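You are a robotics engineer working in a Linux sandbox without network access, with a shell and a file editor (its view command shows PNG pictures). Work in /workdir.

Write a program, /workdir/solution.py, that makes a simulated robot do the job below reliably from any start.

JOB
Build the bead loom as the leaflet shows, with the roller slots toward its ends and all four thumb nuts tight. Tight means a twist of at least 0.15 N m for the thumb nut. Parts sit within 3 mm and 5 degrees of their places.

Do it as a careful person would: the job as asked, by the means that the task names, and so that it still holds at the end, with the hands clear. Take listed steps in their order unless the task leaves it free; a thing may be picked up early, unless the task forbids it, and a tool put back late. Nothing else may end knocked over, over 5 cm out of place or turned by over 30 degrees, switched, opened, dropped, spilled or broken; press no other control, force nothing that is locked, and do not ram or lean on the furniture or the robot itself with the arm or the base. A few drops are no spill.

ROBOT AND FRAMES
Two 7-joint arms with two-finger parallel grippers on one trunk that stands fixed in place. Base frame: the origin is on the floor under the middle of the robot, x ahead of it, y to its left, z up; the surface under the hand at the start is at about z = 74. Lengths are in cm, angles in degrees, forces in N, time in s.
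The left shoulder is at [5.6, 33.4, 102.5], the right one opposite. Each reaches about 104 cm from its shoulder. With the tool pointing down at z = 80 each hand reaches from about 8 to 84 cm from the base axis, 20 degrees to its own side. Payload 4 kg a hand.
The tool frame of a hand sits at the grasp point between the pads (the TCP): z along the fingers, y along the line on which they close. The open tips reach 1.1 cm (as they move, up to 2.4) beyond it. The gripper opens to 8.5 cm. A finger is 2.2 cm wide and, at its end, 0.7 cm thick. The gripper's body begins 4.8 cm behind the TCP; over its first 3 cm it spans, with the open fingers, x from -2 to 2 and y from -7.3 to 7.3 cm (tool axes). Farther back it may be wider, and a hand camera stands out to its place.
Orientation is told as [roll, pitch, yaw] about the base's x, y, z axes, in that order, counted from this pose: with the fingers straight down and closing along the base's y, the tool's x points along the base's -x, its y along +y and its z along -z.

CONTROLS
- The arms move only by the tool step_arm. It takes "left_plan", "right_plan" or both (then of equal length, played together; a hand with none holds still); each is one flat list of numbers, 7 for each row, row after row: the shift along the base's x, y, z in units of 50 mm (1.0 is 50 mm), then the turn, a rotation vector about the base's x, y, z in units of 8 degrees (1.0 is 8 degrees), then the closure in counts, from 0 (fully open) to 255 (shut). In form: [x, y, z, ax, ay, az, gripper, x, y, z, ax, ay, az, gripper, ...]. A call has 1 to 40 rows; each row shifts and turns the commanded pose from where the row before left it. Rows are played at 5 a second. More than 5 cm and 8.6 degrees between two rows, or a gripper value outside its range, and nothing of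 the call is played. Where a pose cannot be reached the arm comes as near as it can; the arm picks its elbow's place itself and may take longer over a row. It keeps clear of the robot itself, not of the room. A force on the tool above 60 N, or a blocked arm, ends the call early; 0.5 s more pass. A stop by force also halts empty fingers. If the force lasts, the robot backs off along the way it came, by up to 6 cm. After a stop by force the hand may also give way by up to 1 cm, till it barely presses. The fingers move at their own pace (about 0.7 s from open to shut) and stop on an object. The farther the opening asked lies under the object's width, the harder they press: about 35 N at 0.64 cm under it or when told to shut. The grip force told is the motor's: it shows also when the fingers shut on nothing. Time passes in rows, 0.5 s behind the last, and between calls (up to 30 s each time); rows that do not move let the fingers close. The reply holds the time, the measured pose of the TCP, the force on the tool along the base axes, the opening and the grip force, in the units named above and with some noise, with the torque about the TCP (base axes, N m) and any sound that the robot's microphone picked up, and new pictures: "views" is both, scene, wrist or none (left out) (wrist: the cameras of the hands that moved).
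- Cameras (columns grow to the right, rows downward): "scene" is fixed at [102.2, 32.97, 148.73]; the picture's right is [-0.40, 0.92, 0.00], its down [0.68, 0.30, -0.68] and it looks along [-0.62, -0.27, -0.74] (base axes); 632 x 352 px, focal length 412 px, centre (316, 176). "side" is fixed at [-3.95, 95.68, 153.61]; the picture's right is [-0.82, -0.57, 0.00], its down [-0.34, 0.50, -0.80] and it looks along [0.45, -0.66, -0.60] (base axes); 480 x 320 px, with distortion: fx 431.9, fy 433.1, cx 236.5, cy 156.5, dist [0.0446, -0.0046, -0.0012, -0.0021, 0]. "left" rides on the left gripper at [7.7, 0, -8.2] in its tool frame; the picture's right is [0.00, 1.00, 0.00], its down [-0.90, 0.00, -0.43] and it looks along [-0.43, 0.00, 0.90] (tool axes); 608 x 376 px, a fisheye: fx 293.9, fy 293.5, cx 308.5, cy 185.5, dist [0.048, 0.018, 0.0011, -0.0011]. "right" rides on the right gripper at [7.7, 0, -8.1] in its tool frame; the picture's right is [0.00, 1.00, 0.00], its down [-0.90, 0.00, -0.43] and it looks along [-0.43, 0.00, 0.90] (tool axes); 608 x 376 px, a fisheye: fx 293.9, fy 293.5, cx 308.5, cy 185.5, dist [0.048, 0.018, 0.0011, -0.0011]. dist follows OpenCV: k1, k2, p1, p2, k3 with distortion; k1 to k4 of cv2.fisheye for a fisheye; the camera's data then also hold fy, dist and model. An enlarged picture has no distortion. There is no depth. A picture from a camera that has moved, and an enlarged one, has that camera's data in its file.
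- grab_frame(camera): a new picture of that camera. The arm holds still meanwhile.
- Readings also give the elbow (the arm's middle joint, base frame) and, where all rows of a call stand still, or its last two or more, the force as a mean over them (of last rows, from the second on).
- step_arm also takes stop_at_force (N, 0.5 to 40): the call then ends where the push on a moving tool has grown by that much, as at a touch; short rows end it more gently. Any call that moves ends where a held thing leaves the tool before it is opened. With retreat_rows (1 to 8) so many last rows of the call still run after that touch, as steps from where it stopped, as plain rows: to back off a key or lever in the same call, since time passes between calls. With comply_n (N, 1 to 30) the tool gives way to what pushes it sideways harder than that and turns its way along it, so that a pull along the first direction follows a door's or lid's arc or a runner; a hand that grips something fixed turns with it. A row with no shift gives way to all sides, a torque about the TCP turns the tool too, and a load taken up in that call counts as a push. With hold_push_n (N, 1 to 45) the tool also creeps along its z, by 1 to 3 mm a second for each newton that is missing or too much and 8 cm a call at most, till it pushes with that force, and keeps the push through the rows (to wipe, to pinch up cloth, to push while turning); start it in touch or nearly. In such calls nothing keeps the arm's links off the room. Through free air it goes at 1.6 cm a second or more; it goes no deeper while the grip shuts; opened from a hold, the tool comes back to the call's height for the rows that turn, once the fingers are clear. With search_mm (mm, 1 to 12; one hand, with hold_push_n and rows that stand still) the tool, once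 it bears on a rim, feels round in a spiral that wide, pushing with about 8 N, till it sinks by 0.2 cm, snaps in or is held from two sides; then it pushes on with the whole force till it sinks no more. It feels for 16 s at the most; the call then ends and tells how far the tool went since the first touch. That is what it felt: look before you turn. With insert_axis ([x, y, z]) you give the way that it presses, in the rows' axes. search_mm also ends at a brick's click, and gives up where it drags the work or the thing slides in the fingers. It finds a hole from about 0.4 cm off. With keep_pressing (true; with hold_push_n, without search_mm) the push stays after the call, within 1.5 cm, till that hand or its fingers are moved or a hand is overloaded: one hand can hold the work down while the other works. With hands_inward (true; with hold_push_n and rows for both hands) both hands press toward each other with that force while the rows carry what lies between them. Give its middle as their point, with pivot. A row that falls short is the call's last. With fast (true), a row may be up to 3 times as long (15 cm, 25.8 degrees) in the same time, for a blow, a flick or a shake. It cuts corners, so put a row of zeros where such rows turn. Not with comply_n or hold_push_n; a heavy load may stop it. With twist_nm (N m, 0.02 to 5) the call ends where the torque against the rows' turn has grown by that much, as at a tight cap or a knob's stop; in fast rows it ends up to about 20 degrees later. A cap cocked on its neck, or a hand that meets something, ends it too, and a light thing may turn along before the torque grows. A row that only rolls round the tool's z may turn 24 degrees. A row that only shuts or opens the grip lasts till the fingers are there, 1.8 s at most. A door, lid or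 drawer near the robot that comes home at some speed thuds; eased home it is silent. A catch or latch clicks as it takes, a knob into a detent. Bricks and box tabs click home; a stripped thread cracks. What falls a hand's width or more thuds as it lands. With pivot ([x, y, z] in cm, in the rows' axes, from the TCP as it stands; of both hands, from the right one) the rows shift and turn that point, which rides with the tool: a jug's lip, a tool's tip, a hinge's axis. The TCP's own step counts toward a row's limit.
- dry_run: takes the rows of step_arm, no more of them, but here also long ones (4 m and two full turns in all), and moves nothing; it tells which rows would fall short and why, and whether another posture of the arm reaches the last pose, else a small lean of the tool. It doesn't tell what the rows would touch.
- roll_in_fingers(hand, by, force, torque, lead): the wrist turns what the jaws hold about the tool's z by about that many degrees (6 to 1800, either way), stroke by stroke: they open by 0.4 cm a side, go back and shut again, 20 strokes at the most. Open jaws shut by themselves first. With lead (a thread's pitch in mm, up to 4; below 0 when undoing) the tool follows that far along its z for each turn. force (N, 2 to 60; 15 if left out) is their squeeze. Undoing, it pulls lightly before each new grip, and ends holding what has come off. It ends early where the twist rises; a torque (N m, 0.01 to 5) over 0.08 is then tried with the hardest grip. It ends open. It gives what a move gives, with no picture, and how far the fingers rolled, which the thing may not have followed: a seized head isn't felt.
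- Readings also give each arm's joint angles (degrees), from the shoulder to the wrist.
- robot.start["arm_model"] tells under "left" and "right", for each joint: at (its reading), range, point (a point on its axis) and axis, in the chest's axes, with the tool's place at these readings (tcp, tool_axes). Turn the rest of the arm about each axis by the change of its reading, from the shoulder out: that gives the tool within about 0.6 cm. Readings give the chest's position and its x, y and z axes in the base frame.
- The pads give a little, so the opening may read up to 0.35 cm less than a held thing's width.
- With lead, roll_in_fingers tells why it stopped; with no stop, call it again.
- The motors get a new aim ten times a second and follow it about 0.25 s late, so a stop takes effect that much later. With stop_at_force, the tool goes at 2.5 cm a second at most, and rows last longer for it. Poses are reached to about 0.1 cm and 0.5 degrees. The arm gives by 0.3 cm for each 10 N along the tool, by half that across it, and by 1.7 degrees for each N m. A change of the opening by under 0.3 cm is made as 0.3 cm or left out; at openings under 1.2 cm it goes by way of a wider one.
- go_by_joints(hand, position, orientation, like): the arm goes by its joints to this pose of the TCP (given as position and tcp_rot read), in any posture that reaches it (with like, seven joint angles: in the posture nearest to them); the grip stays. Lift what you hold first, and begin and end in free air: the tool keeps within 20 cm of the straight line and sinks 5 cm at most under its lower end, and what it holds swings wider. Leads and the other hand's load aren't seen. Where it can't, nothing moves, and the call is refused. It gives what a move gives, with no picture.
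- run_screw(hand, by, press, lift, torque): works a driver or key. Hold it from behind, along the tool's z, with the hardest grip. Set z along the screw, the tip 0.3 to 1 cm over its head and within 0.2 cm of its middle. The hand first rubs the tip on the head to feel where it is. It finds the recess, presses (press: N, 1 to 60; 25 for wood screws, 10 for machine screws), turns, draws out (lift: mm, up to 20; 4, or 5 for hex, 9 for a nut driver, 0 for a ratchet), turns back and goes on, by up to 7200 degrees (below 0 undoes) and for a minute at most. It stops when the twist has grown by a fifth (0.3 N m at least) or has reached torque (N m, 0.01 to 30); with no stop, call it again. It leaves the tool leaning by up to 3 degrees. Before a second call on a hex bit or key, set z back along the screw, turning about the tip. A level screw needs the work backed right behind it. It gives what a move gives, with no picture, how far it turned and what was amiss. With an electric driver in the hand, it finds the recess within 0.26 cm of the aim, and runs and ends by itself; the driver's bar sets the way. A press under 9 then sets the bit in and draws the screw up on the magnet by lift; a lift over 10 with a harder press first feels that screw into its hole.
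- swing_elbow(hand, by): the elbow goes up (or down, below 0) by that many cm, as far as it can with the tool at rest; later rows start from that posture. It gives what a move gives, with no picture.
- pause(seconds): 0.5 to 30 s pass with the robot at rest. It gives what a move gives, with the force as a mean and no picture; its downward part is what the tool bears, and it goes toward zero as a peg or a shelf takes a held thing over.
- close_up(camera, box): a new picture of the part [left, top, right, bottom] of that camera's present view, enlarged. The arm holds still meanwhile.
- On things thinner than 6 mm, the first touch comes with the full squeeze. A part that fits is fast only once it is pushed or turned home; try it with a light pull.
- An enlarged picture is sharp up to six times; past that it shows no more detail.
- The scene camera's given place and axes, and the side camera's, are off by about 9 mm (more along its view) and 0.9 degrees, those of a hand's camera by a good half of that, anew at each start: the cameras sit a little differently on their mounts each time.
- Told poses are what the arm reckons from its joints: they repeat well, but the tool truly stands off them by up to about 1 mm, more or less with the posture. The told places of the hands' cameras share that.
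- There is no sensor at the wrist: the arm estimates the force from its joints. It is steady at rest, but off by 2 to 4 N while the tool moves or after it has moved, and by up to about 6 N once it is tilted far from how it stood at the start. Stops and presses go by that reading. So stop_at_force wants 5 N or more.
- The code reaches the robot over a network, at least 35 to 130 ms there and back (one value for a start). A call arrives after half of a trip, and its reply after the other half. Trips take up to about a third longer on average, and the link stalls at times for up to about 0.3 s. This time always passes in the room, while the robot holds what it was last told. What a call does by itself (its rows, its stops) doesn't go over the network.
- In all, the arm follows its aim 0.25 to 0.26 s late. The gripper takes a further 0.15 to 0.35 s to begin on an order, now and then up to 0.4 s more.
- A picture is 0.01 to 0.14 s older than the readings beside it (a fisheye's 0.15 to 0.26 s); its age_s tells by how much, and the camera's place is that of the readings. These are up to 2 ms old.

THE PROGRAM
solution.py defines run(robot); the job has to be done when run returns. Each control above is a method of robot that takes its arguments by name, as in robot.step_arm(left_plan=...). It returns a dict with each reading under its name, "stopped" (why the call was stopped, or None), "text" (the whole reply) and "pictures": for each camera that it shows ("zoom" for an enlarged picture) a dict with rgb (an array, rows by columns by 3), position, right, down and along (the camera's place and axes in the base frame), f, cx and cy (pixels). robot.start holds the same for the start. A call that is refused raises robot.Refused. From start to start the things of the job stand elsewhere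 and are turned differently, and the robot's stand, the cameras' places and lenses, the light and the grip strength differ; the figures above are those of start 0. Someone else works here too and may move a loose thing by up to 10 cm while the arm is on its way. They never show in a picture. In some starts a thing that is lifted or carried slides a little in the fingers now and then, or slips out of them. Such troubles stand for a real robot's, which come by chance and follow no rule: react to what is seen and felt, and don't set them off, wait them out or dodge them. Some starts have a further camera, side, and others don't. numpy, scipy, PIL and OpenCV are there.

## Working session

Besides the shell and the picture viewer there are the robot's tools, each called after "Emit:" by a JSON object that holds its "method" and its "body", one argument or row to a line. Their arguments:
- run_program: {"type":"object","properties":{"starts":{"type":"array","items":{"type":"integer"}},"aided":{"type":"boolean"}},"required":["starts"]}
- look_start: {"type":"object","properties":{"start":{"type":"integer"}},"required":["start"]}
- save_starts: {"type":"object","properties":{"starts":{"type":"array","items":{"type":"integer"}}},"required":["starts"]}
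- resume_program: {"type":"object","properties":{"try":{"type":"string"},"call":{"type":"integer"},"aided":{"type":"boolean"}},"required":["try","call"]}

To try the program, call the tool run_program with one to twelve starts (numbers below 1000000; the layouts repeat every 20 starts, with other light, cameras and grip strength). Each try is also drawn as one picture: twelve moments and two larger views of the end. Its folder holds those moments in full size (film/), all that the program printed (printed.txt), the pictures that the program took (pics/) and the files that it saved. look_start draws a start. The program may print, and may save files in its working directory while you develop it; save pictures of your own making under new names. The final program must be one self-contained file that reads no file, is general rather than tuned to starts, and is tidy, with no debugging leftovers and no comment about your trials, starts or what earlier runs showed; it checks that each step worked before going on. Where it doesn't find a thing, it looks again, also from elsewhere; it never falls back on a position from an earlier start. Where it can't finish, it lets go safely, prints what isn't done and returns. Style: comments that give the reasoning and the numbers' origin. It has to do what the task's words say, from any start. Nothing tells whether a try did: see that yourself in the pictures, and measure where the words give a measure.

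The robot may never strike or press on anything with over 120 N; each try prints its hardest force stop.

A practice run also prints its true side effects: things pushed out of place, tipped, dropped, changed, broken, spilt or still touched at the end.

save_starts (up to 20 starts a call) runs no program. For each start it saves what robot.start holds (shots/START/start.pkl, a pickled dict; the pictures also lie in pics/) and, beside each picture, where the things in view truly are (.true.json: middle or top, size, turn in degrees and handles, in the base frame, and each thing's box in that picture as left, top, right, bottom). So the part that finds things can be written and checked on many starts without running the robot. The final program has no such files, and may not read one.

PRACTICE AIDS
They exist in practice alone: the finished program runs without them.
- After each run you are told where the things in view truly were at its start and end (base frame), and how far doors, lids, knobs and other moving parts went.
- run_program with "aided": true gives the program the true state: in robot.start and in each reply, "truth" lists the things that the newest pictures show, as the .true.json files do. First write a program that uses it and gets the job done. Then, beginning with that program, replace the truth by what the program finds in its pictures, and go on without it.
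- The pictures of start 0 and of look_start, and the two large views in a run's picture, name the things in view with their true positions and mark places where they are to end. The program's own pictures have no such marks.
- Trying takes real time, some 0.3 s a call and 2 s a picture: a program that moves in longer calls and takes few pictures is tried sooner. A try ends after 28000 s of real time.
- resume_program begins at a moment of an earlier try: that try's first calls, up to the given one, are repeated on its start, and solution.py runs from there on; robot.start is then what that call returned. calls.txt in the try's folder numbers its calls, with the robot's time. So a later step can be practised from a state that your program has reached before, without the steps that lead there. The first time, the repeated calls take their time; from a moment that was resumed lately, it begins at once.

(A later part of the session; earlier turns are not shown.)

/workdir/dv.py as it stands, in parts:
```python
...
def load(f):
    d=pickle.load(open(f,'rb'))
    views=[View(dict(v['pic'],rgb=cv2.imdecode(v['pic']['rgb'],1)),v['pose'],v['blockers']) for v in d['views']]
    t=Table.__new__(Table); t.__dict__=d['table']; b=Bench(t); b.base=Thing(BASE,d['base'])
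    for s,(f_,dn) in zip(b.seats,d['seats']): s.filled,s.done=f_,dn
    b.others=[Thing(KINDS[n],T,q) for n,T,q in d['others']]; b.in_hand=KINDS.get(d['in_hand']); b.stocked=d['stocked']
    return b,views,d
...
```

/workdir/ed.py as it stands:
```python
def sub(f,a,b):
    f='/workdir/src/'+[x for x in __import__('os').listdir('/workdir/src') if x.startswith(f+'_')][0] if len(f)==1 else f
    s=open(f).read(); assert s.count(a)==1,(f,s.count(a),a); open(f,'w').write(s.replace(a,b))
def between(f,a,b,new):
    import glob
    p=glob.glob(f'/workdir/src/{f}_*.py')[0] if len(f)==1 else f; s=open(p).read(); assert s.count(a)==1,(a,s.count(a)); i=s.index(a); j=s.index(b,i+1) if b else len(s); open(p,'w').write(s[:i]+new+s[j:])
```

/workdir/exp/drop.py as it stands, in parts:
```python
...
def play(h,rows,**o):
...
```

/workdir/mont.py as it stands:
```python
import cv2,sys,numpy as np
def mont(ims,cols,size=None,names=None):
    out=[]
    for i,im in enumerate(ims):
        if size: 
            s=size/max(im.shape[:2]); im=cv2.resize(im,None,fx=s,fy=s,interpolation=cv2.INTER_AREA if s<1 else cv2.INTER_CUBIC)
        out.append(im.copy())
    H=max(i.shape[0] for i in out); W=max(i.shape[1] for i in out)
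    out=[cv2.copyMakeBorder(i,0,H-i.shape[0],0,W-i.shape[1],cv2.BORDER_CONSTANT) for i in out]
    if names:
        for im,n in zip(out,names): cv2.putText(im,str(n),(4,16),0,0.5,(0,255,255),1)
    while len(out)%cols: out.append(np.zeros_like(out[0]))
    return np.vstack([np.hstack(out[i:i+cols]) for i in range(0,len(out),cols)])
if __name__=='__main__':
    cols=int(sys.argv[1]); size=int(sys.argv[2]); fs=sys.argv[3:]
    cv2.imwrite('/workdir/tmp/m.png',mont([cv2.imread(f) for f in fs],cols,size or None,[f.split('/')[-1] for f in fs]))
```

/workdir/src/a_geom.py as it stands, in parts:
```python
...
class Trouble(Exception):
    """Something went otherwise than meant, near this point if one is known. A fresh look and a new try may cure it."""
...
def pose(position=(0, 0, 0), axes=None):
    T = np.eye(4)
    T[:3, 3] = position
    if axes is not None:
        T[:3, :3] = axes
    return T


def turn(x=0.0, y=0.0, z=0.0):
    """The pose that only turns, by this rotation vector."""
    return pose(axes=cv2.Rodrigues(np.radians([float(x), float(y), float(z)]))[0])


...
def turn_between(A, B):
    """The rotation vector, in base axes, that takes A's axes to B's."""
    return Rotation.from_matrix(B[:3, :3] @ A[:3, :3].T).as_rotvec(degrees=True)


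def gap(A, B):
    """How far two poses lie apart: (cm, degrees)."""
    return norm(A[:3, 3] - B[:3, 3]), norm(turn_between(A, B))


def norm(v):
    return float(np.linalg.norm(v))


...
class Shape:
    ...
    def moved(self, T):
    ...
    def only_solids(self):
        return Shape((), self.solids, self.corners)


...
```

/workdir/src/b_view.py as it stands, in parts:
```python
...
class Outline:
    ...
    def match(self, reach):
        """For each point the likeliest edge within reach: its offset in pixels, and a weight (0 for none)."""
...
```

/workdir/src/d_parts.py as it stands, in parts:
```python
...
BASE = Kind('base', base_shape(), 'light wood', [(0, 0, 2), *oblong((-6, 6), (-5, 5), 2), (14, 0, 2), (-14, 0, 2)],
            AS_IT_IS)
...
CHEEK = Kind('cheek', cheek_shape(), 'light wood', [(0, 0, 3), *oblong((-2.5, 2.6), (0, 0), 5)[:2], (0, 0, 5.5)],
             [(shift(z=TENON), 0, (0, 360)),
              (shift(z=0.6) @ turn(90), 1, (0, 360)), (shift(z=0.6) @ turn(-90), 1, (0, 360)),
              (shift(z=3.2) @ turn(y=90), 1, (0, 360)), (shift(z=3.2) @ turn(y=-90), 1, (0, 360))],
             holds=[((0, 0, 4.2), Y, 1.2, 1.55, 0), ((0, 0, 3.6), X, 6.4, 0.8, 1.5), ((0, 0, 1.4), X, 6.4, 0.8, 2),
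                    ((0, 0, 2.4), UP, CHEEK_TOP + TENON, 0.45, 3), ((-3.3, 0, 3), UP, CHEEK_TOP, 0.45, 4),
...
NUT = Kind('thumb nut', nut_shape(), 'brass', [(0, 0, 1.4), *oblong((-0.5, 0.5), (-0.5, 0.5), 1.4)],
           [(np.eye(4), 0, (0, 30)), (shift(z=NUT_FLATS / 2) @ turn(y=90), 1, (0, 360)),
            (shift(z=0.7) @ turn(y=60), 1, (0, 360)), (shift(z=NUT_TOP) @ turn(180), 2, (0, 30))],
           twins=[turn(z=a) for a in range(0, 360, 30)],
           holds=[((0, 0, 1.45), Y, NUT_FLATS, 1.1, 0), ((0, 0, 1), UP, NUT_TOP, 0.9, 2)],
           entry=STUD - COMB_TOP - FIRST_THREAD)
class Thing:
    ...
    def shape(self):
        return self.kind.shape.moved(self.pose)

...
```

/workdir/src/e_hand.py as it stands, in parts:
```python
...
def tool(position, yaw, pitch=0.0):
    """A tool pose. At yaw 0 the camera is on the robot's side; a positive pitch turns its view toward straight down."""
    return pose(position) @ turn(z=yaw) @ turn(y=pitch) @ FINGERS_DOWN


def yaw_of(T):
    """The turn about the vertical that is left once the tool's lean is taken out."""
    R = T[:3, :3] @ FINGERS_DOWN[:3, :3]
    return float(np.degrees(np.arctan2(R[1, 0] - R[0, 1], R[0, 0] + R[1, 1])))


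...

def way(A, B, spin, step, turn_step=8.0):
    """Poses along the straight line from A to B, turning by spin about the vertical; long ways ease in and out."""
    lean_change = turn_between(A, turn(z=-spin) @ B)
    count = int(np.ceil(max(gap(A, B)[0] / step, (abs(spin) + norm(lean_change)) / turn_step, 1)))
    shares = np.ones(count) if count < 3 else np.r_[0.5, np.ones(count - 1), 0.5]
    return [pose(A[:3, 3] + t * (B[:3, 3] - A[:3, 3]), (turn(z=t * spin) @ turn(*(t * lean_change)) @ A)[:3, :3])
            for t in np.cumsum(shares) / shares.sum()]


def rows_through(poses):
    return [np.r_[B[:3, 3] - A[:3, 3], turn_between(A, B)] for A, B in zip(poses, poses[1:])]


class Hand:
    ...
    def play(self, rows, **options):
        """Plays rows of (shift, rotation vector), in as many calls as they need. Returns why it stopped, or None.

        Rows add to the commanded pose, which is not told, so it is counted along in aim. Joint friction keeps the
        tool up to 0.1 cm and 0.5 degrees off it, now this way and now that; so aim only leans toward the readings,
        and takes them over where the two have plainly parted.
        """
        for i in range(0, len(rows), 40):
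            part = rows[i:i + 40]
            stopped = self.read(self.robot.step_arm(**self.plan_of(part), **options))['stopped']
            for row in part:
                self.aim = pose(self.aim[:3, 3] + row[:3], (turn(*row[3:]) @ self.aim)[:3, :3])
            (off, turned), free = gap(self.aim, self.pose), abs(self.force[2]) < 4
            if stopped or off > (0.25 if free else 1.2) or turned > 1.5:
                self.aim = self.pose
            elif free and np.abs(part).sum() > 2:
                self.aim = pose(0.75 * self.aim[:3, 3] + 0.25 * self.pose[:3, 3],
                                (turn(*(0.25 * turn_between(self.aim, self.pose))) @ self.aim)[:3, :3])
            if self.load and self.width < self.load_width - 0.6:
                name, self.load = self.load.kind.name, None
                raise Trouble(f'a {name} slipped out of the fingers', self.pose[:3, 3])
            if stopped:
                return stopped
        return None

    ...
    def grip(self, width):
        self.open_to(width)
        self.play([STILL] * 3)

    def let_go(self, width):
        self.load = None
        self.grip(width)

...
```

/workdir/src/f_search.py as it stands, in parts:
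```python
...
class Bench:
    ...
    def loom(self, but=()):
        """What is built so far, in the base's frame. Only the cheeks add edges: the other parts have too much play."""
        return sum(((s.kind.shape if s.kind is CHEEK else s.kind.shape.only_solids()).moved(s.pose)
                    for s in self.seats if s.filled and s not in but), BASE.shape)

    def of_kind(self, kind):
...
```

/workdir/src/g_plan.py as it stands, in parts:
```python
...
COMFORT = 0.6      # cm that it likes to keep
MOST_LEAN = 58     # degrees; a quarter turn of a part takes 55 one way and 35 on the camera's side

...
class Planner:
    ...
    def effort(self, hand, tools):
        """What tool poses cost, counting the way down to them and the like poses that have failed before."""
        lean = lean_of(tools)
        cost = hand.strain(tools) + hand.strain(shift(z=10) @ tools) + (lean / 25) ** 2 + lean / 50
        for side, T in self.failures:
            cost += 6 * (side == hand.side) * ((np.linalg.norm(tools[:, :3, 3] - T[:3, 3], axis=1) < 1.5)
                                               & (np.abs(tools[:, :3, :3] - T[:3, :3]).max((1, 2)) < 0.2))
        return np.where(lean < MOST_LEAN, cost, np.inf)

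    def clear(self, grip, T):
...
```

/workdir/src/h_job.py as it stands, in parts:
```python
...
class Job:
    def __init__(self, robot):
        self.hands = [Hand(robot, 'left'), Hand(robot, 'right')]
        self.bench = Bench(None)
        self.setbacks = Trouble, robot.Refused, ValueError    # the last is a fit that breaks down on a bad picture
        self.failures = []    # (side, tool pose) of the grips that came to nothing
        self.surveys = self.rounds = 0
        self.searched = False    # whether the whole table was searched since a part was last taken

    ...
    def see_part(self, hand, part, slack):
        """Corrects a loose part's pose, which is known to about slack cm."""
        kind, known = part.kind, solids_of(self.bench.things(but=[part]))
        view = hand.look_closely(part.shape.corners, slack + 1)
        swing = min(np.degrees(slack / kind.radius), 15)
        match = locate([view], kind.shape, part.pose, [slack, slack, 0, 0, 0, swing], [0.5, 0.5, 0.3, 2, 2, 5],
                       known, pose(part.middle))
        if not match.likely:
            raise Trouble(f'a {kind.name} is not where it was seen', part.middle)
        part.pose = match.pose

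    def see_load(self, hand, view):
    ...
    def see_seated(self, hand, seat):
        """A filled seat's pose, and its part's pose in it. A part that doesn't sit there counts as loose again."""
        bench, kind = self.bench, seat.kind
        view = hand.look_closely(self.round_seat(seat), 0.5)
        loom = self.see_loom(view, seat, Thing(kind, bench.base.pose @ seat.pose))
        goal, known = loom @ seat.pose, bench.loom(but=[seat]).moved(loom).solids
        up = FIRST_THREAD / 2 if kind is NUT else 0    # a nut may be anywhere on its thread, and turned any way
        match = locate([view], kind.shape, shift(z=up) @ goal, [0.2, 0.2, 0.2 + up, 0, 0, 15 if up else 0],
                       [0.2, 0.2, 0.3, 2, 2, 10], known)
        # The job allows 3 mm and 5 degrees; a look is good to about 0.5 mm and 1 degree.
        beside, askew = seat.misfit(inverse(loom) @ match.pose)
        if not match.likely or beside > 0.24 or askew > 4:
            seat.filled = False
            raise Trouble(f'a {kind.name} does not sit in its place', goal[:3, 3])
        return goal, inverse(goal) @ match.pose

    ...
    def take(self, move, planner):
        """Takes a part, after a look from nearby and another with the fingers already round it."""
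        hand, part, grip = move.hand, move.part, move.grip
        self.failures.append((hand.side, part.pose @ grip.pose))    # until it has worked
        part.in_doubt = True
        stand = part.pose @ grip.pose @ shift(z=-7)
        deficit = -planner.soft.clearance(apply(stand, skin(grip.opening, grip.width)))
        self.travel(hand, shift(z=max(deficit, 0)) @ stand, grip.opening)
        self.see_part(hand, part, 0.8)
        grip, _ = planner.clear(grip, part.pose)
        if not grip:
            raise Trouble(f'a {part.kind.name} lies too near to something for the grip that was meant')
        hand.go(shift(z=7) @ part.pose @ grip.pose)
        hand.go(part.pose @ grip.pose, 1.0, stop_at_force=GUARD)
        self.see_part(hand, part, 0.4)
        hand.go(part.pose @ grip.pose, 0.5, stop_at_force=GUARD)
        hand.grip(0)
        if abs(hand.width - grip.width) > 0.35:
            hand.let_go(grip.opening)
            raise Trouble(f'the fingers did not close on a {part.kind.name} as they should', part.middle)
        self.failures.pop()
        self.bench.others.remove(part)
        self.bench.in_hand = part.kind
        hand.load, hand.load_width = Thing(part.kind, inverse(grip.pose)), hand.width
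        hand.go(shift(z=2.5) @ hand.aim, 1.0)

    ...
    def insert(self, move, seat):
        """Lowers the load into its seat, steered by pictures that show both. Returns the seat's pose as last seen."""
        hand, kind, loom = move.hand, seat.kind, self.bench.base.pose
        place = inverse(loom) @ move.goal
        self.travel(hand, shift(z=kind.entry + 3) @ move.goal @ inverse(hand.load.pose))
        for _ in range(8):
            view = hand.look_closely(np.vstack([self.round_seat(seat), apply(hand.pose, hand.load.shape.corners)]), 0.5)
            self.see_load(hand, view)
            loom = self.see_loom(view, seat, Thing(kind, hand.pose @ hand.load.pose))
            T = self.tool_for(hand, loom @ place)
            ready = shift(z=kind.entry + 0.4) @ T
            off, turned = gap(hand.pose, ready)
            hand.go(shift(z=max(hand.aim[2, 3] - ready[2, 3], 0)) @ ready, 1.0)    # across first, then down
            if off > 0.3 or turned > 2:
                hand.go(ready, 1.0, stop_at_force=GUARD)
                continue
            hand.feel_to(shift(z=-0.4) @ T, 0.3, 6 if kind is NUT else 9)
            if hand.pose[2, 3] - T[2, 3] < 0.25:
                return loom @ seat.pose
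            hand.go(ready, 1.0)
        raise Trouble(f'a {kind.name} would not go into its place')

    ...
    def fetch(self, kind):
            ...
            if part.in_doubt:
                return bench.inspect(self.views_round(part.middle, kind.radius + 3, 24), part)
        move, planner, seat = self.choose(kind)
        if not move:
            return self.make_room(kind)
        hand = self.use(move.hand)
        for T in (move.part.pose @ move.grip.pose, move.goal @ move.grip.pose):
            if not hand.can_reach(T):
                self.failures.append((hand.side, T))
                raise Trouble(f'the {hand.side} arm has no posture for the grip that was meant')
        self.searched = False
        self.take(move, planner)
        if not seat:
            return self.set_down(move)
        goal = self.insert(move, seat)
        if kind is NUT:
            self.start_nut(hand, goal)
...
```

View /workdir/tmp/m.png

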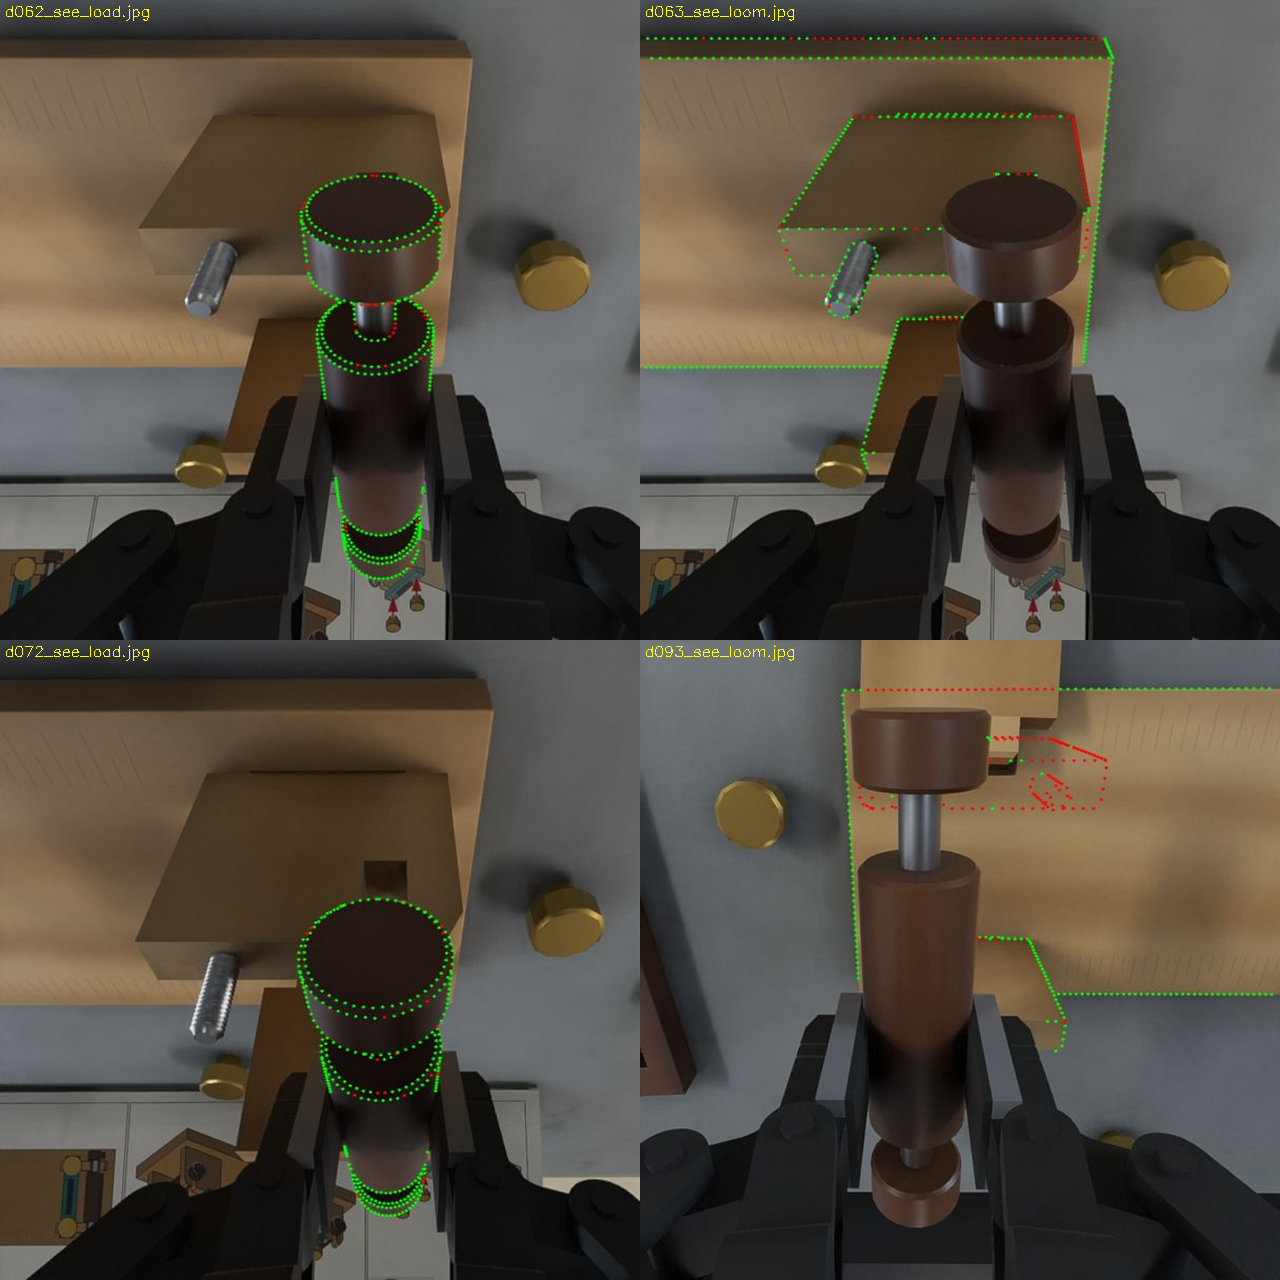

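```bash
cd /workdir; d=runs/022_start15; grep -n "PRINT" $d/log.txt | cut -c1-120 | head -20; grep -vE "see_part|      part|TRUE" $d/log.txt | cut -c1-210 | awk '/insert .* thumb nut/{f=1} f' | head -90
```

```text
56:   192 #87 PRINT Trouble: INJECTED cheek at [56.81 35.   91.71].
70:   228 #107 PRINT Trouble: INJECTED cheek at [56.75 35.05 91.68].
211:   653 #330 PRINT Trouble: INJECTED thumb nut at [57.98 -4.15 86.21].
229:   732 #355 PRINT Trouble: the loom is not where it was seen.
250:   816 #392 PRINT Trouble: the loom is not where it was seen.
271:   919 #429 PRINT Trouble: the loom is not where it was seen.
292:  1020 #466 PRINT Trouble: the loom is not where it was seen.
313:  1099 #503 PRINT Trouble: the loom is not where it was seen.
334:  1204 #540 PRINT Trouble: the loom is not where it was seen.
355:  1283 #577 PRINT Trouble: the loom is not where it was seen.
369:  1363 #600 PRINT Not done: thumb nut, thumb nut, thumb nut.
   592 #298 insert right thumb nut [35.42 11.4  75.5 ]>[50.22 -2.22 83.77] cost 0.0 lean 0/0 wind 94/60 open 3.8 thumb nut@[-9.2  4. ]
   596 #301    see_load [ 0.03 -0.02 -0.1   0.11  0.1  -0.  ] sh 0.91 n 226 d084
   596 #301    see_loom [-0.01 -0.01 -0.01 -0.09  0.06  0.15] sh 0.90 n 493 d085
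   601 #304    see_load [-0.01  0.   -0.    0.11  0.05 -0.03] sh 0.95 n 234 d086
   601 #304    see_loom [-0.    0.01  0.02 -0.16 -0.01  0.02] sh 0.88 n 461 d087
   605 #306     step_arm {'stop_at_force': 6} ['stopped in row 6 (right hand): FORCE'] [50.17, -2.24, 86.53] [1.2, -1.2, 0.8] 2.61
   605 #306 start_nut right 
   614 #308 finish thumb nut@[-9.2  4. ] right
   616 #311 take right thumb nut [42.8  10.21 75.45]>[57.99 -4.24 83.77] cost 0.2 lean 2/0 wind 93/54 open 3.8 
   638 #320 insert right thumb nut [42.8  10.31 75.5 ]>[57.99 -4.24 83.77] cost 0.2 lean 0/0 wind 88/54 open 3.8 thumb nut@[-9.2 -4. ]
   643 #323    see_load [ 0.   -0.   -0.11  0.03  0.01 -0.03] sh 0.93 n 135 d090
   643 #323    see_loom [ 0.04  0.02  0.01 -0.09  0.1  -0.14] sh 0.93 n 329 d091
   646 #326    see_load [-0.01  0.01  0.02  0.02 -0.03 -0.04] sh 0.92 n 133 d092
   646 #326    see_loom [-0.03 -0.02  0.05 -0.06  0.12 -0.02] sh 0.92 n 311 d093
   653 #330 PRINT Trouble: INJECTED thumb nut at [57.98 -4.15 86.21].
   653 #330 look_round [57.98 -4.15 86.21]
   664 #337 take_stock 88s base [56.43  5.66 74.02  0.    0.   75.58] table [ 28. -57.] [88. 62.] 74.02 missing []
   664 #337     new thumb nut [56.85 -3.89 86.39] yaw 12 up [ 0.14 -0.03  0.99] ?
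   702 #343 inspect thumb nut [56.85 -3.89 86.39] yaw 12 up [ 0.14 -0.03  0.99] ?
   702 #343     is 35s thumb nut [56.84 -3.88 86.39] yaw 12 up [ 0.15 -0.03  0.99] sh 0.96 d096
   702 #345 take right thumb nut [56.84 -3.88 86.39]>[58.01 -4.24 83.77] cost 0.5 lean 9/0 wind 64/54 open 3.8 
   730 #353 insert right thumb nut [56.8  -3.88 86.4 ]>[58.01 -4.24 83.77] cost 0.5 lean 8/0 wind 93/54 open 3.8 thumb nut@[-9.2 -4. ]
   732 #355    see_load [ 0.04 -0.03  0.03  0.03 -0.27 -0.11] sh 0.88 n 131 d099
   732 #355    see_loom [-0.22 -0.35 -0.01 -0.03  0.02  1.44] sh 0.59 n 340 d100
   732 #355 PRINT Trouble: the loom is not where it was seen.
   732 #355 look_round [56.43  5.66 76.02]
   742 #361 take_stock 3s base [56.78  5.54 74.02  0.    0.   77.01] table [ 28. -57.] [88. 62.] 74.02 missing []
   742 #361 put_aside right
   742 #362 set_down right thumb nut [58.78  5.79 96.55]>[43.    3.   74.02] cost 0.0 lean 12/0 wind 250/84 open 3.8
   752 #365    see_load [ 0.02 -0.   -0.02  0.1  -0.14 -0.11] sh 0.81 n 160 d101
   762 #367     step_arm {'stop_at_force': 7} ['stopped in row 15 (right hand): FORCE'] [42.93, 3.07, 76.71] [0.3, -0.9, 1.2] 2.61
   782 #377 inspect thumb nut [43.    3.   75.42] yaw 0 up [0. 0. 1.] ?
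   782 #377     is 23s thumb nut [42.94  3.03 75.3 ] yaw -1 up [0.   0.02 1.  ] sh 0.83 d104
   795 #380 take right thumb nut [42.94  3.03 75.3 ]>[58.61 -4.33 83.77] cost 0.3 lean 1/0 wind 85/52 open 3.8 
   812 #389 insert right thumb nut [42.97  3.04 75.47]>[58.61 -4.33 83.77] cost 0.3 lean 0/0 wind 115/52 open 3.8 thumb nut@[-9.2 -4. ]
   816 #392    see_load [ 0.   -0.    0.05  0.06  0.02 -0.04] sh 0.88 n 138 d107
   816 #392    see_loom [-0.04  0.01 -0.   -0.03  0.01 -0.09] sh 0.54 n 330 d108
   816 #392 PRINT Trouble: the loom is not where it was seen.
   816 #392 look_round [56.78  5.54 76.02]
   827 #398 take_stock 2s base [56.8   5.56 74.02  0.    0.   77.07] table [ 28. -57.] [88. 62.] 74.02 missing []
   827 #398 put_aside right
   827 #399 set_down right thumb nut [58.48  3.62 96.64]>[43.    3.   74.02] cost 0.0 lean 12/0 wind 297/85 open 3.8
   838 #402    see_load [ 0.01  0.   -0.02  0.14  0.18 -0.  ] sh 0.84 n 163 d109
   843 #404     step_arm {'stop_at_force': 7} ['stopped in row 15 (right hand): FORCE'] [42.99, 3.01, 76.69] [0.0, -1.3, 2.5] 2.61
   862 #414 inspect thumb nut [43.    3.   75.42] yaw 0 up [0. 0. 1.] ?
   862 #414     is 253s thumb nut [43.01  3.   75.34] yaw 29 up [0.01 0.03 1.  ] sh 0.74 d112
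   897 #417 take right thumb nut [43.01  3.   75.34]>[58.64 -4.3  83.77] cost 0.3 lean 2/0 wind 53/52 open 3.8 
   914 #426 insert right thumb nut [43.02  3.   75.51]>[58.64 -4.3  83.77] cost 0.3 lean 0/0 wind 85/52 open 3.8 thumb nut@[-9.2 -4. ]
   919 #429    see_load [ 0.02 -0.01 -0.02 -0.04 -0.14 -0.04] sh 0.89 n 132 d115
   919 #429    see_loom [-0.32  0.    0.02 -0.03  0.01 -0.14] sh 0.52 n 328 d116
   919 #429 PRINT Trouble: the loom is not where it was seen.
   919 #429 look_round [56.8   5.56 76.02]
   929 #435 take_stock 2s base [56.79  5.56 74.02  0.    0.   77.04] table [ 28. -57.] [88. 62.] 74.02 missing []
   929 #435 put_aside right
   929 #436 set_down right thumb nut [59.32  5.6  96.53]>[43.    3.   74.02] cost 0.0 lean 12/0 wind 250/84 open 3.8
   939 #439    see_load [ 0.03 -0.01 -0.36  0.43  0.74  0.01] sh 0.83 n 162 d117
   944 #441     step_arm {'stop_at_force': 7} ['stopped in row 15 (right hand): FORCE'] [42.84, 3.12, 77.1] [0.1, 0.5, 1.0] 2.61
   963 #451 inspect thumb nut [43.    3.   75.42] yaw 0 up [0. 0. 1.] ?
   963 #451     is 232s thumb nut [42.94  3.05 75.47] yaw -59 up [-0.01  0.    1.  ] sh 0.79 d120
   999 #454 take right thumb nut [42.94  3.05 75.47]>[58.62 -4.3  83.77] cost 0.3 lean 0/0 wind 143/52 open 3.8 
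  1016 #463 insert right thumb nut [42.95  3.05 75.47]>[58.62 -4.3  83.77] cost 0.3 lean 0/0 wind 114/52 open 3.8 thumb nut@[-9.2 -4. ]
  1020 #466    see_load [-0.02  0.01 -0.    0.21 -0.02 -0.03] sh 0.89 n 132 d123
  1020 #466    see_loom [-0.31 -0.02 -0.02 -0.02 -0.01 -0.08] sh 0.58 n 334 d124
  1020 #466 PRINT Trouble: the loom is not where it was seen.
  1020 #466 look_round [56.79  5.56 76.02]
  1031 #472 take_stock 3s base [56.77  5.54 74.02  0.    0.   77.09] table [ 28. -57.] [88. 62.] 74.02 missing []
  1031 #472 put_aside right
  1031 #473 set_down right thumb nut [58.49  3.6  96.53]>[43.    3.   74.02] cost 0.0 lean 12/0 wind 297/85 open 3.8
  1043 #476    see_load [ 0.34 -0.19 -0.11  0.07  0.1   0.  ] sh 0.85 n 162 d125
  1048 #478     step_arm {'stop_at_force': 7} ['stopped in row 15 (right hand): FORCE'] [42.63, 3.21, 76.84] [0.8, -0.2, 1.5] 2.61
  1067 #488 inspect thumb nut [43.    3.   75.42] yaw 0 up [0. 0. 1.] ?
  1067 #488     is 15s thumb nut [42.97  3.02 75.38] yaw 0 up [-0. -0.  1.] sh 0.92 d128
  1078 #491 take right thumb nut [42.97  3.02 75.38]>[58.61 -4.32 83.77] cost 0.3 lean 0/0 wind 84/52 open 3.8 
  1095 #500 insert right thumb nut [42.96  3.02 75.51]>[58.61 -4.32 83.77] cost 0.3 lean 0/0 wind 84/52 open 3.8 thumb nut@[-9.2 -4. ]
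  1099 #503    see_load [-0.06  0.03  0.    0.2  -0.01 -0.02] sh 0.91 n 133 d131
  1099 #503    see_loom [-0.17  0.01 -0.01 -0.03  0.01 -0.13] sh 0.53 n 329 d132
  1099 #503 PRINT Trouble: the loom is not where it was seen.
  1099 #503 look_round [56.77  5.54 76.02]
  1109 #509 take_stock 2s base [56.77  5.58 74.02  0.    0.   77.06] table [ 28. -57.] [88. 62.] 74.02 missing []
  1109 #509 put_aside right
  1109 #510 set_down right thumb nut [59.37  5.55 96.59]>[43.    3.   74.02] cost 0.0 lean 12/0 wind 250/85 open 3.8
  1119 #513    see_load [ 0.02 -0.   -0.03  0.22 -0.06  0.03] sh 0.82 n 162 d133
  1124 #515     step_arm {'stop_at_force': 7} ['stopped in row 16 (right hand): FORCE'] [43.13, 3.03, 76.72] [-0.2, -0.8, 1.8] 2.61
  1144 #525 inspect thumb nut [43.    3.   75.42] yaw 0 up [0. 0. 1.] ?
  1144 #525     is 224s thumb nut [43.1   3.06 75.33] yaw -61 up [-0.01 -0.    1.  ] sh 0.78 d136
  1180 #528 take right thumb nut [43.1   3.06 75.33]>[58.6  -4.29 83.77] cost 0.3 lean 0/0 wind 146/52 open 3.8 
  1198 #537 insert right thumb nut [43.1   3.05 75.49]>[58.6  -4.29 83.77] cost 0.3 lean 0/0 wind 204/52 open 3.8 thumb nut@[-9.2 -4. ]
  1204 #540    see_load [-0.03  0.02  0.   -0.06  0.06 -0.08] sh 0.87 n 132 d139
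  1204 #540    see_loom [-0.1  -0.05 -0.02 -0.03  0.01 -0.16] sh 0.56 n 330 d140
  1204 #540 PRINT Trouble: the loom is not where it was seen.
```

```bash
cd /workdir; d=runs/022_start15; python3 mont.py 3 480 $d/d093_see_loom.jpg $d/d096_inspect.jpg $d/d097* $d/d098* $d/d100_see_loom.jpg $d/d108_see_loom.jpg; sed -n '200,230p' $d/log.txt | cut -c1-200; sed -n 326,354p $d/calls.txt | cut -c1-200
```

```text
   614 #308 finish thumb nut@[-9.2  4. ] right
   616 #311 take right thumb nut [42.8  10.21 75.45]>[57.99 -4.24 83.77] cost 0.2 lean 2/0 wind 93/54 open 3.8 
   628 #314    see_part [-0.02  0.12  0.08  1.2   1.08  2.84] sh 1.00 n 359 d088
   628 #314       part [42.81 10.3  75.53] tilt 0.1
   633 #317    see_part [-0.01  0.01 -0.03  0.07  0.02 -0.3 ] sh 0.98 n 386 d089
   633 #317       part [42.8  10.31 75.5 ] tilt 0.2
   638 #320 insert right thumb nut [42.8  10.31 75.5 ]>[57.99 -4.24 83.77] cost 0.2 lean 0/0 wind 88/54 open 3.8 thumb nut@[-9.2 -4. ]
   643 #323    see_load [ 0.   -0.   -0.11  0.03  0.01 -0.03] sh 0.93 n 135 d090
   643 #323    see_loom [ 0.04  0.02  0.01 -0.09  0.1  -0.14] sh 0.93 n 329 d091
   646 #326    see_load [-0.01  0.01  0.02  0.02 -0.03 -0.04] sh 0.92 n 133 d092
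   646 #326    see_loom [-0.03 -0.02  0.05 -0.06  0.12 -0.02] sh 0.92 n 311 d093
   653 #330 PRINT Trouble: INJECTED thumb nut at [57.98 -4.15 86.21].
   653 #330 look_round [57.98 -4.15 86.21]
   664 #337 take_stock 88s base [56.43  5.66 74.02  0.    0.   75.58] table [ 28. -57.] [88. 62.] 74.02 missing []
   664 #337     new thumb nut [56.85 -3.89 86.39] yaw 12 up [ 0.14 -0.03  0.99] ?
   664 #337       TRUE thumb nut [49.5, -2.1, 84.6] 32.0 [2.7, 2.7, 2.0]
   664 #337       TRUE thumb nut [41.9, -4.6, 75.0] 41.0 [2.7, 2.7, 2.0]
   664 #337       TRUE thumb nut [56.9, -3.9, 85.9] -123.0 [2.7, 2.7, 2.0]
   664 #337       TRUE thumb nut [41.6, -18.7, 75.0] -11.0 [2.7, 2.7, 2.0]
   702 #343 inspect thumb nut [56.85 -3.89 86.39] yaw 12 up [ 0.14 -0.03  0.99] ?
   702 #343     is 35s thumb nut [56.84 -3.88 86.39] yaw 12 up [ 0.15 -0.03  0.99] sh 0.96 d096
   702 #345 take right thumb nut [56.84 -3.88 86.39]>[58.01 -4.24 83.77] cost 0.5 lean 9/0 wind 64/54 open 3.8 
   719 #347    see_part [-0.07  0.    0.   -0.17  0.59 -0.14] sh 1.00 n 359 d097
   719 #347       part [56.79 -3.88 86.39] tilt 8.1
   724 #350    see_part [  0.02   0.     0.01   0.02  -0.02 -28.98] sh 0.99 n 385 d098
   724 #350       part [56.8  -3.88 86.4 ] tilt 8.1
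   730 #353 insert right thumb nut [56.8  -3.88 86.4 ]>[58.01 -4.24 83.77] cost 0.5 lean 8/0 wind 93/54 open 3.8 thumb nut@[-9.2 -4. ]
   732 #355    see_load [ 0.04 -0.03  0.03  0.03 -0.27 -0.11] sh 0.88 n 131 d099
   732 #355    see_loom [-0.22 -0.35 -0.01 -0.03  0.02  1.44] sh 0.59 n 340 d100
   732 #355 PRINT Trouble: the loom is not where it was seen.
   732 #355 look_round [56.43  5.66 76.02]
326 646.5 s close_up
327 648.3 s step_arm
328 650.1 s step_arm
329 651.8 s step_arm
330 653.4 s step_arm
331 654.6 s step_arm
332 657.2 s step_arm
333 657.3 s close_up
334 660.8 s step_arm
335 660.9 s close_up
336 664.4 s step_arm
337 664.5 s close_up
338 694.5 s step_arm
339 694.6 s close_up
340 698.1 s step_arm
341 698.2 s close_up
342 701.8 s step_arm
343 701.9 s close_up
344 713.0 s dry_run
345 713.1 s dry_run
346 718.8 s step_arm
347 718.9 s close_up
348 720.3 s step_arm
349 723.9 s step_arm
350 724.0 s close_up
351 726.4 s step_arm
352 728.0 s step_arm
353 729.6 s step_arm
354 731.9 s step_arm
```

View /workdir/tmp/m.png

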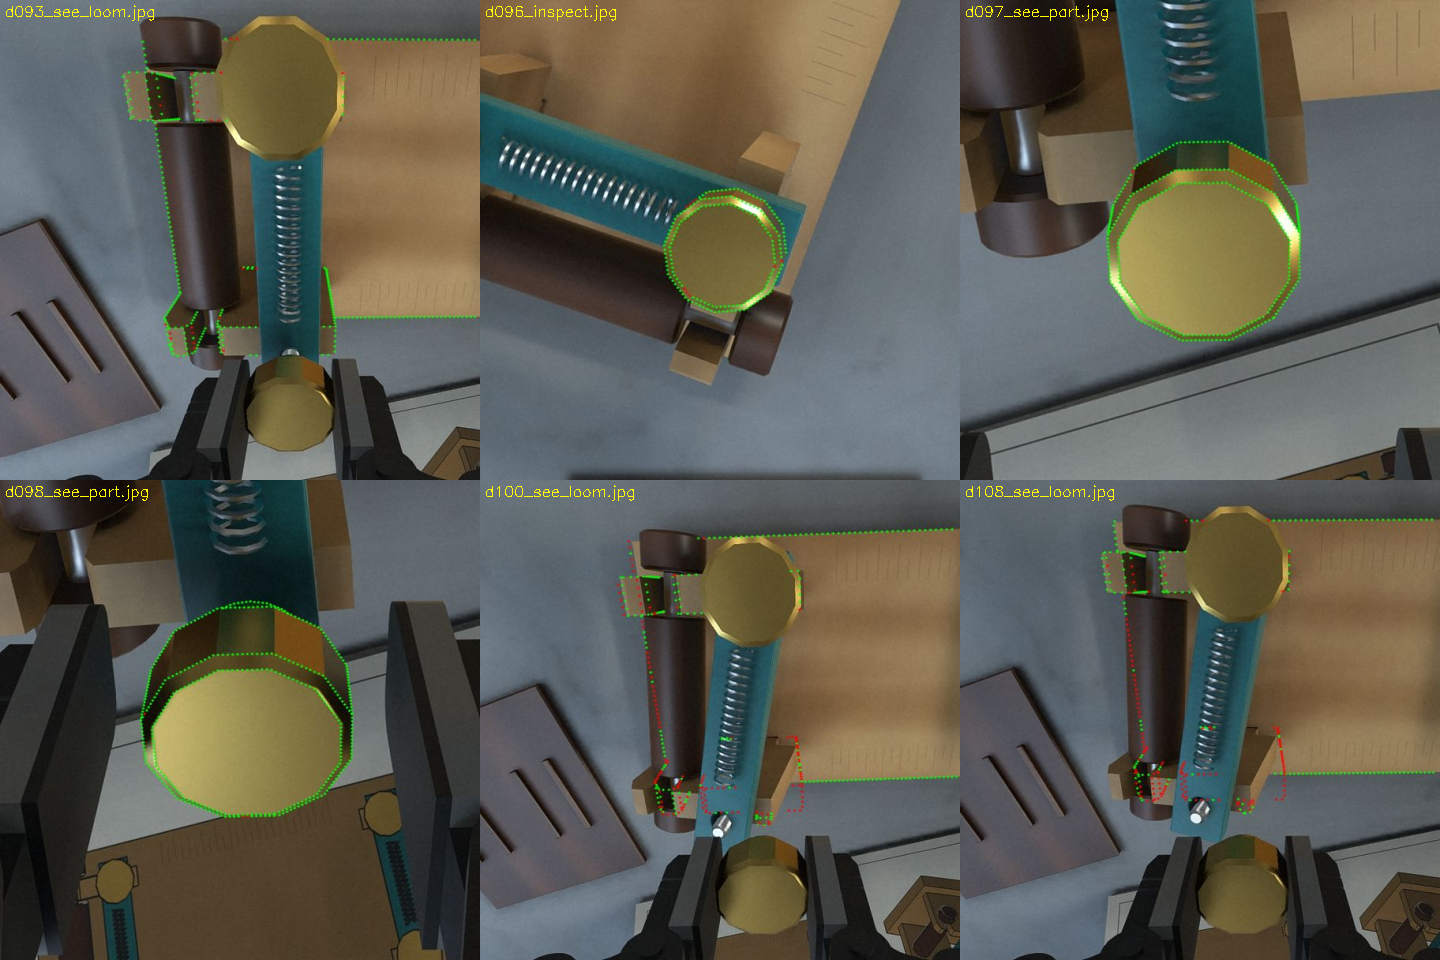

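```bash
cd /workdir; grep -h -B1 "slipped out" runs/0{1,2}*/log.txt | grep -v "^--" | cut -c1-200 | head -30; grep -l "slipped out" runs/0*/log.txt; echo; d=runs/022_start19;  grep -vE "see_part|      part|see_lo|seated" $d/log.txt | cut -c1-200 | tail -22; echo;  d=runs/022_start1;  grep -vE "see_part|      part|see_lo|seated|TRUE" $d/log.txt | cut -c1-170 | tail -24
```

```text
   887 #485     step_arm {} ['heard: thud', 'stopped in row 7 (left hand): the held thing left the tool'] [53.29, 21.46, 89.8] [-0.5, -0.5, -0.8] 0.0
   887 #485 PRINT Trouble: a thumb nut slipped out of the fingers.
  1106 #603     step_arm {} ['stopped in row 5 (left hand): the held thing left the tool'] [69.01, 6.87, 79.78] [-1.1, -0.1, 0.0] 0.0
  1106 #603 PRINT Trouble: a thumb nut slipped out of the fingers.
  File "solution.py", line 807, in play
    raise Trouble(f'a {name} slipped out of the fingers', self.pose[:3, 3])
<run_path>.Trouble: a cheek slipped out of the fingers
   316 #159     step_arm {} ['stopped in row 5 (right hand): the held thing left the tool'] [54.57, -28.95, 79.18] [1.7, -1.6, 0.1] 0.0
   316 #159 PRINT Trouble: a roller slipped out of the fingers.
   451 #205     step_arm {} ['stopped in row 11 (left hand): the held thing left the tool'] [48.08, 13.55, 88.03] [0.9, -0.7, 0.3] 0.0
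   451 #205 PRINT Trouble: a roller slipped out of the fingers.
   397 #154     step_arm {} ['stopped in row 5 (left hand): the held thing left the tool'] [52.29, 24.21, 91.68] [-0.6, 0.7, 1.0] 0.0
   397 #154 PRINT Trouble: a cheek slipped out of the fingers.
   541 #199       part [37.07 -0.06 74.63] tilt 90.4
   546 #202 PRINT Trouble: a cheek slipped out of the fingers.
   716 #257     step_arm {'stop_at_force': 10} ['stopped in row 9 (left hand): the held thing left the tool'] [36.8, 0.36, 80.88] [-1.9, -0.2, 0.8] 5.32
   716 #257 PRINT Trouble: a cheek slipped out of the fingers.
  1371 #525     step_arm {} ['heard: thud', 'stopped in row 6 (right hand): the held thing left the tool'] [57.25, 4.73, 88.75] [0.4, 0.3, -1.5] 0.0
  1371 #525 PRINT Trouble: a thumb nut slipped out of the fingers.
runs/019_start0/log.txt
runs/019_start3/log.txt
runs/021_start0/log.txt
runs/021_start3/log.txt
runs/022_start14/log.txt

   392 #150 insert left cheek [41.7  24.29 78.82]>[51.27  2.81 76.07] cost 0.3 lean 0/0 wind 277/127 open 2.4 cheek@[10.8 -4. ]
   415 #161 finish cheek@[10.8 -4. ] left
   415 #164 take left cheek [36.41 25.97 78.68]>[ 48.49 -18.57  76.07] cost 1.7 lean 11/10 wind 245/315 open 2.4 
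   434 #174 insert left cheek [36.38 26.06 78.82]>[ 48.49 -18.57  76.07] cost 1.7 lean 10/10 wind 247/315 open 2.4 cheek@[-10.8  -4. ]
   452 #183     step_arm {'stop_at_force': 9} ['stopped in row 5 (left hand): FORCE'] [48.58, -18.5, 82.18] [-1.8, 1.7, 2.0] 1.19
   461 #189 finish cheek@[-10.8  -4. ] left
   474 #194 take right roller [ 32.33 -46.53  75.27]>[47.43  4.91 80.07] cost 1.1 lean 10/10 wind 192/232 open 3.5 
   493 #203 insert right roller [ 32.4  -46.56  75.31]>[47.43  4.91 80.07] cost 1.1 lean 10/10 wind 195/232 open 3.5 roller@[12.4  0. ]
   514 #214 finish roller@[12.4  0. ] right
   514 #217 take right roller [ 62.59 -37.4   75.85]>[ 44.36 -19.62  80.07] cost 2.4 lean 1/0 wind 237/37 open 3.5 
   535 #227 insert right roller [ 62.57 -37.43  75.93]>[ 44.36 -19.62  80.07] cost 2.4 lean 2/0 wind 237/37 open 3.5 roller@[-12.4   0. ]
   539 #229     step_arm {} ['heard: thud'] [59.16, -34.02, 88.36] [2.1, -1.7, -0.7] 3.13
   542 #231 PRINT Trouble: INJECTED roller at [ 59.18 -33.99  88.31].
   542 #231 look_round [ 59.18 -33.99  88.31]
   555 #237 take_stock 706s base [45.91 -7.32 74.02  0.    0.   82.82] table [ 24. -66.] [84. 54.] 74.02 missing ['roller']
   555 #237       TRUE warp roller [47.5, 5.1, 80.0] -97.0 [2.4, 12.0, 2.3]
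   555 #237       TRUE warp roller [81.7, -16.3, 75.4] -171.0 [2.4, 12.0, 2.3]
   555 #237 survey
   618 #254 take_stock 3086s base [45.95 -7.34 74.02  0.    0.   82.81] table [ 24. -66.] [84. 54.] 74.02 missing []
   618 #254     new roller [47.41  5.22 81.7 ] yaw 173 up [-0.01  0.02  1.  ] ?
   618 #254       TRUE warp roller [47.5, 5.1, 80.0] -97.0 [2.4, 12.0, 2.3]
   618 #254       TRUE warp roller [81.7, -16.3, 75.4] -171.0 [2.4, 12.0, 2.3]

  1059 #418 survey
  1123 #435 take_stock 1379s base [62.09  1.24 73.92  0.    0.   79.88] table [ 39. -60.] [99. 57.] 73.92 missing []
  1123 #435     new thumb nut [61.74 -9.83 82.77] yaw -10 up [-0.88 -0.47  0.02] ?
  1170 #442 inspect thumb nut [61.74 -9.83 82.77] yaw -10 up [-0.88 -0.47  0.02] ?
  1170 #442 PRINT Trouble: what looked like a thumb nut is none.
  1170 #442 look_round [61.74 -9.83 82.77]
  1215 #448 take_stock 519s base [62.09  1.28 73.92  0.    0.   80.04] table [ 39. -60.] [99. 57.] 73.92 missing []
  1215 #448     new thumb nut [54.8  -7.36 77.23] yaw 101 up [-1.    0.01 -0.  ] ?
  1258 #454 inspect thumb nut [54.8  -7.36 77.23] yaw 101 up [-1.    0.01 -0.  ] ?
  1258 #454 PRINT Trouble: what looked like a thumb nut is none.
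  1258 #454 look_round [54.8  -7.36 77.23]
  1300 #460 take_stock 313s base [62.09  1.29 73.92  0.    0.   80.13] table [ 39. -60.] [99. 57.] 73.92 missing ['thumb nut']
  1300 #462 take right thumb nut [ 44.27 -29.65  75.29]>[64.46 -8.46 83.67] cost 1.2 lean 1/0 wind 163/73 open 3.8 
  1347 #471 insert right thumb nut [ 44.28 -29.58  75.45]>[64.46 -8.46 83.67] cost 1.2 lean 0/0 wind 145/73 open 3.8 thumb nut@[-9.2 -4. ]
  1350 #473     step_arm {} ['heard: thud'] [51.91, -21.65, 88.56] [-0.2, -0.2, 1.0] 3.29
  1354 #475 PRINT Trouble: INJECTED thumb nut at [ 51.89 -21.67  88.57].
  1354 #475 look_round [ 51.89 -21.67  88.57]
  1363 #481 take_stock 149s base [62.09  1.29 73.92  0.    0.   80.13] table [ 39. -60.] [99. 57.] 73.92 missing ['thumb nut']
  1363 #481     new thumb nut [ 53.59 -17.23  75.36] yaw -169 up [-0.09 -0.03  1.  ] ?
  1363 #481 survey
  1429 #498 take_stock 750s base [62.15  1.32 73.92  0.    0.   79.72] table [ 39. -60.] [99. 57.] 73.92 missing []
  1429 #498     new thumb nut [95.93 59.58 75.25] yaw 112 up [-0.87  0.15  0.47] ?
  1429 #499 PRINT BUDGET
  1429 #499 real 7097
```

```bash
cd /workdir; cp -r src old/src_022b; cat ed.py; cat > tmp/e30.py <<'EOF'
from ed import *
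between('e_hand','def way(A, B','def rows_through','''def way(A, B, spin, step, turn_step=8.0):
    """Poses along the straight line from A to B, turning by spin about the vertical; long ways ease in and out.

    The tool's lean doesn't go round with the spin, so that the wrist moves about straight as well.
    """
    first, last = (turn_between(tool(T[:3, 3], yaw_of(T)), T) for T in (A, B))
    count = int(np.ceil(max(gap(A, B)[0] / step, (abs(spin) + norm(last - first)) / turn_step, 1)))
    shares = np.ones(count) if count < 3 else np.r_[0.5, np.ones(count - 1), 0.5]
    return [pose(A[:3, 3] + t * (B[:3, 3] - A[:3, 3])) @ turn(*(first + t * (last - first)))
            @ tool((0, 0, 0), yaw_of(A) + t * spin) for t in np.cumsum(shares) / shares.sum()]


''')
sub('e_hand','''                name, self.load = self.load.kind.name, None
                raise Trouble(f'a {name} slipped out of the fingers', self.pose[:3, 3])
''','''                name = self.load.kind.name
                self.let_go(self.load_width + 0.6)    # lest the fingers catch it anew, by a corner
                raise Trouble(f'a {name} slipped out of the fingers', self.pose[:3, 3])
''')
sub('g_plan','''        for side, T in self.failures:
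            cost += 6 * (side == hand.side) * ((np.linalg.norm(tools[:, :3, 3] - T[:3, 3], axis=1) < 1.5)
                                               & (np.abs(tools[:, :3, :3] - T[:3, :3]).max((1, 2)) < 0.2))
        return np.where(lean < MOST_LEAN, cost, np.inf)
''','''        for side, T, penalty in self.failures:
            near = np.linalg.norm(tools[:, :3, 3] - T[:3, 3], axis=1) < 1.5
            cost += penalty * (side == hand.side) * (near & (np.abs(tools[:, :3, :3] - T[:3, :3]).max((1, 2)) < 0.2))
        return np.where((lean < MOST_LEAN) & (cost < HOPELESS), cost, np.inf)
''')
sub('g_plan','''MOST_LEAN = 58 ''','''HOPELESS = 30      # no tool pose that costs this much is used; the greatest lean costs 6.5, and so does a failed try
MOST_LEAN = 58 ''')
sub('h_job','''# (side, tool pose) of the grips that came to nothing''','''# (side, tool pose, penalty) of the grips that came to nothing''')
sub('h_job','''self.failures.append((hand.side, part.pose @ grip.pose))    # until''','''self.failures.append((hand.side, part.pose @ grip.pose, 6.5))    # until''')
sub('h_job','''self.failures.append((hand.side, T))''','''self.failures.append((hand.side, T, HOPELESS))''')
sub('f_search','''        """What is built so far, in the base's frame. Only the cheeks add edges: the other parts have too much play."""
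        return sum(((s.kind.shape if s.kind is CHEEK else s.kind.shape.only_solids()).moved(s.pose)
                    for s in self.seats if s.filled and s not in but), BASE.shape)
''','''        """What is built so far, in the base's frame. Only sure cheeks add edges: the other parts have too much play."""
        return sum(((s.kind.shape if s.kind is CHEEK and s.done else s.kind.shape.only_solids()).moved(s.pose)
                    for s in self.seats if s.filled and s not in but), BASE.shape)

    def doubt(self, seat):
        """Something is amiss at this seat, so its end has to be looked over: a falling part can knock a cheek out."""
        for other in self.seats:
            if other.kind is not NUT and other.pose[0, 3] * seat.pose[0, 3] > 0:
                other.done = False
''')
sub('h_job','''        if not match.likely:
            raise Trouble('the loom is not where it was seen', bench.base.middle)
''','''        if not match.likely:
            bench.doubt(seat)
            raise Trouble('the loom is not where it was seen', bench.base.middle)
''')
sub('h_job','''            seat.filled = False
            raise Trouble(f'a {kind.name} does not sit''','''            seat.filled = False
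            bench.doubt(seat)
            raise Trouble(f'a {kind.name} does not sit''')
sub('h_job','''        raise Trouble(f'a {kind.name} would not go into its place')''','''        self.bench.doubt(seat)
        raise Trouble(f'a {kind.name} would not go into its place')''')
EOF
python3 tmp/e30.py
```

```text
def sub(f,a,b):
    f='/workdir/src/'+[x for x in __import__('os').listdir('/workdir/src') if x.startswith(f+'_')][0] if len(f)==1 else f
    s=open(f).read(); assert s.count(a)==1,(f,s.count(a),a); open(f,'w').write(s.replace(a,b))
def between(f,a,b,new):
    import glob
    p=glob.glob(f'/workdir/src/{f}_*.py')[0] if len(f)==1 else f; s=open(p).read(); assert s.count(a)==1,(a,s.count(a)); i=s.index(a); j=s.index(b,i+1) if b else len(s); open(p,'w').write(s[:i]+new+s[j:])Traceback (most recent call last):
  File "/workdir/tmp/e30.py", line 2, in <module>
    between('e_hand','def way(A, B','def rows_through','''def way(A, B, spin, step, turn_step=8.0):
    ~~~~~~~^^^^^^^^^^^^^^^^^^^^^^^^^^^^^^^^^^^^^^^^^^^^^^^^^^^^^^^^^^^^^^^^^^^^^^^^^^^^^^^^^^^^^^^^
        """Poses along the straight line from A to B, turning by spin about the vertical; long ways ease in and out.
        ^^^^^^^^^^^^^^^^^^^^^^^^^^^^^^^^^^^^^^^^^^^^^^^^^^^^^^^^^^^^^^^^^^^^^^^^^^^^^^^^^^^^^^^^^^^^^^^^^^^^^^^^^^^^
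    ...<9 lines>...
    
    
    ''')
    ^^^^
  File "/workdir/ed.py", line 6, in between
    p=glob.glob(f'/workdir/src/{f}_*.py')[0] if len(f)==1 else f; s=open(p).read(); assert s.count(a)==1,(a,s.count(a)); i=s.index(a); j=s.index(b,i+1) if b else len(s); open(p,'w').write(s[:i]+new+s[j:])
                                                                    ~~~~^^^
FileNotFoundError: [Errno 2] No such file or directory: 'e_hand'
```

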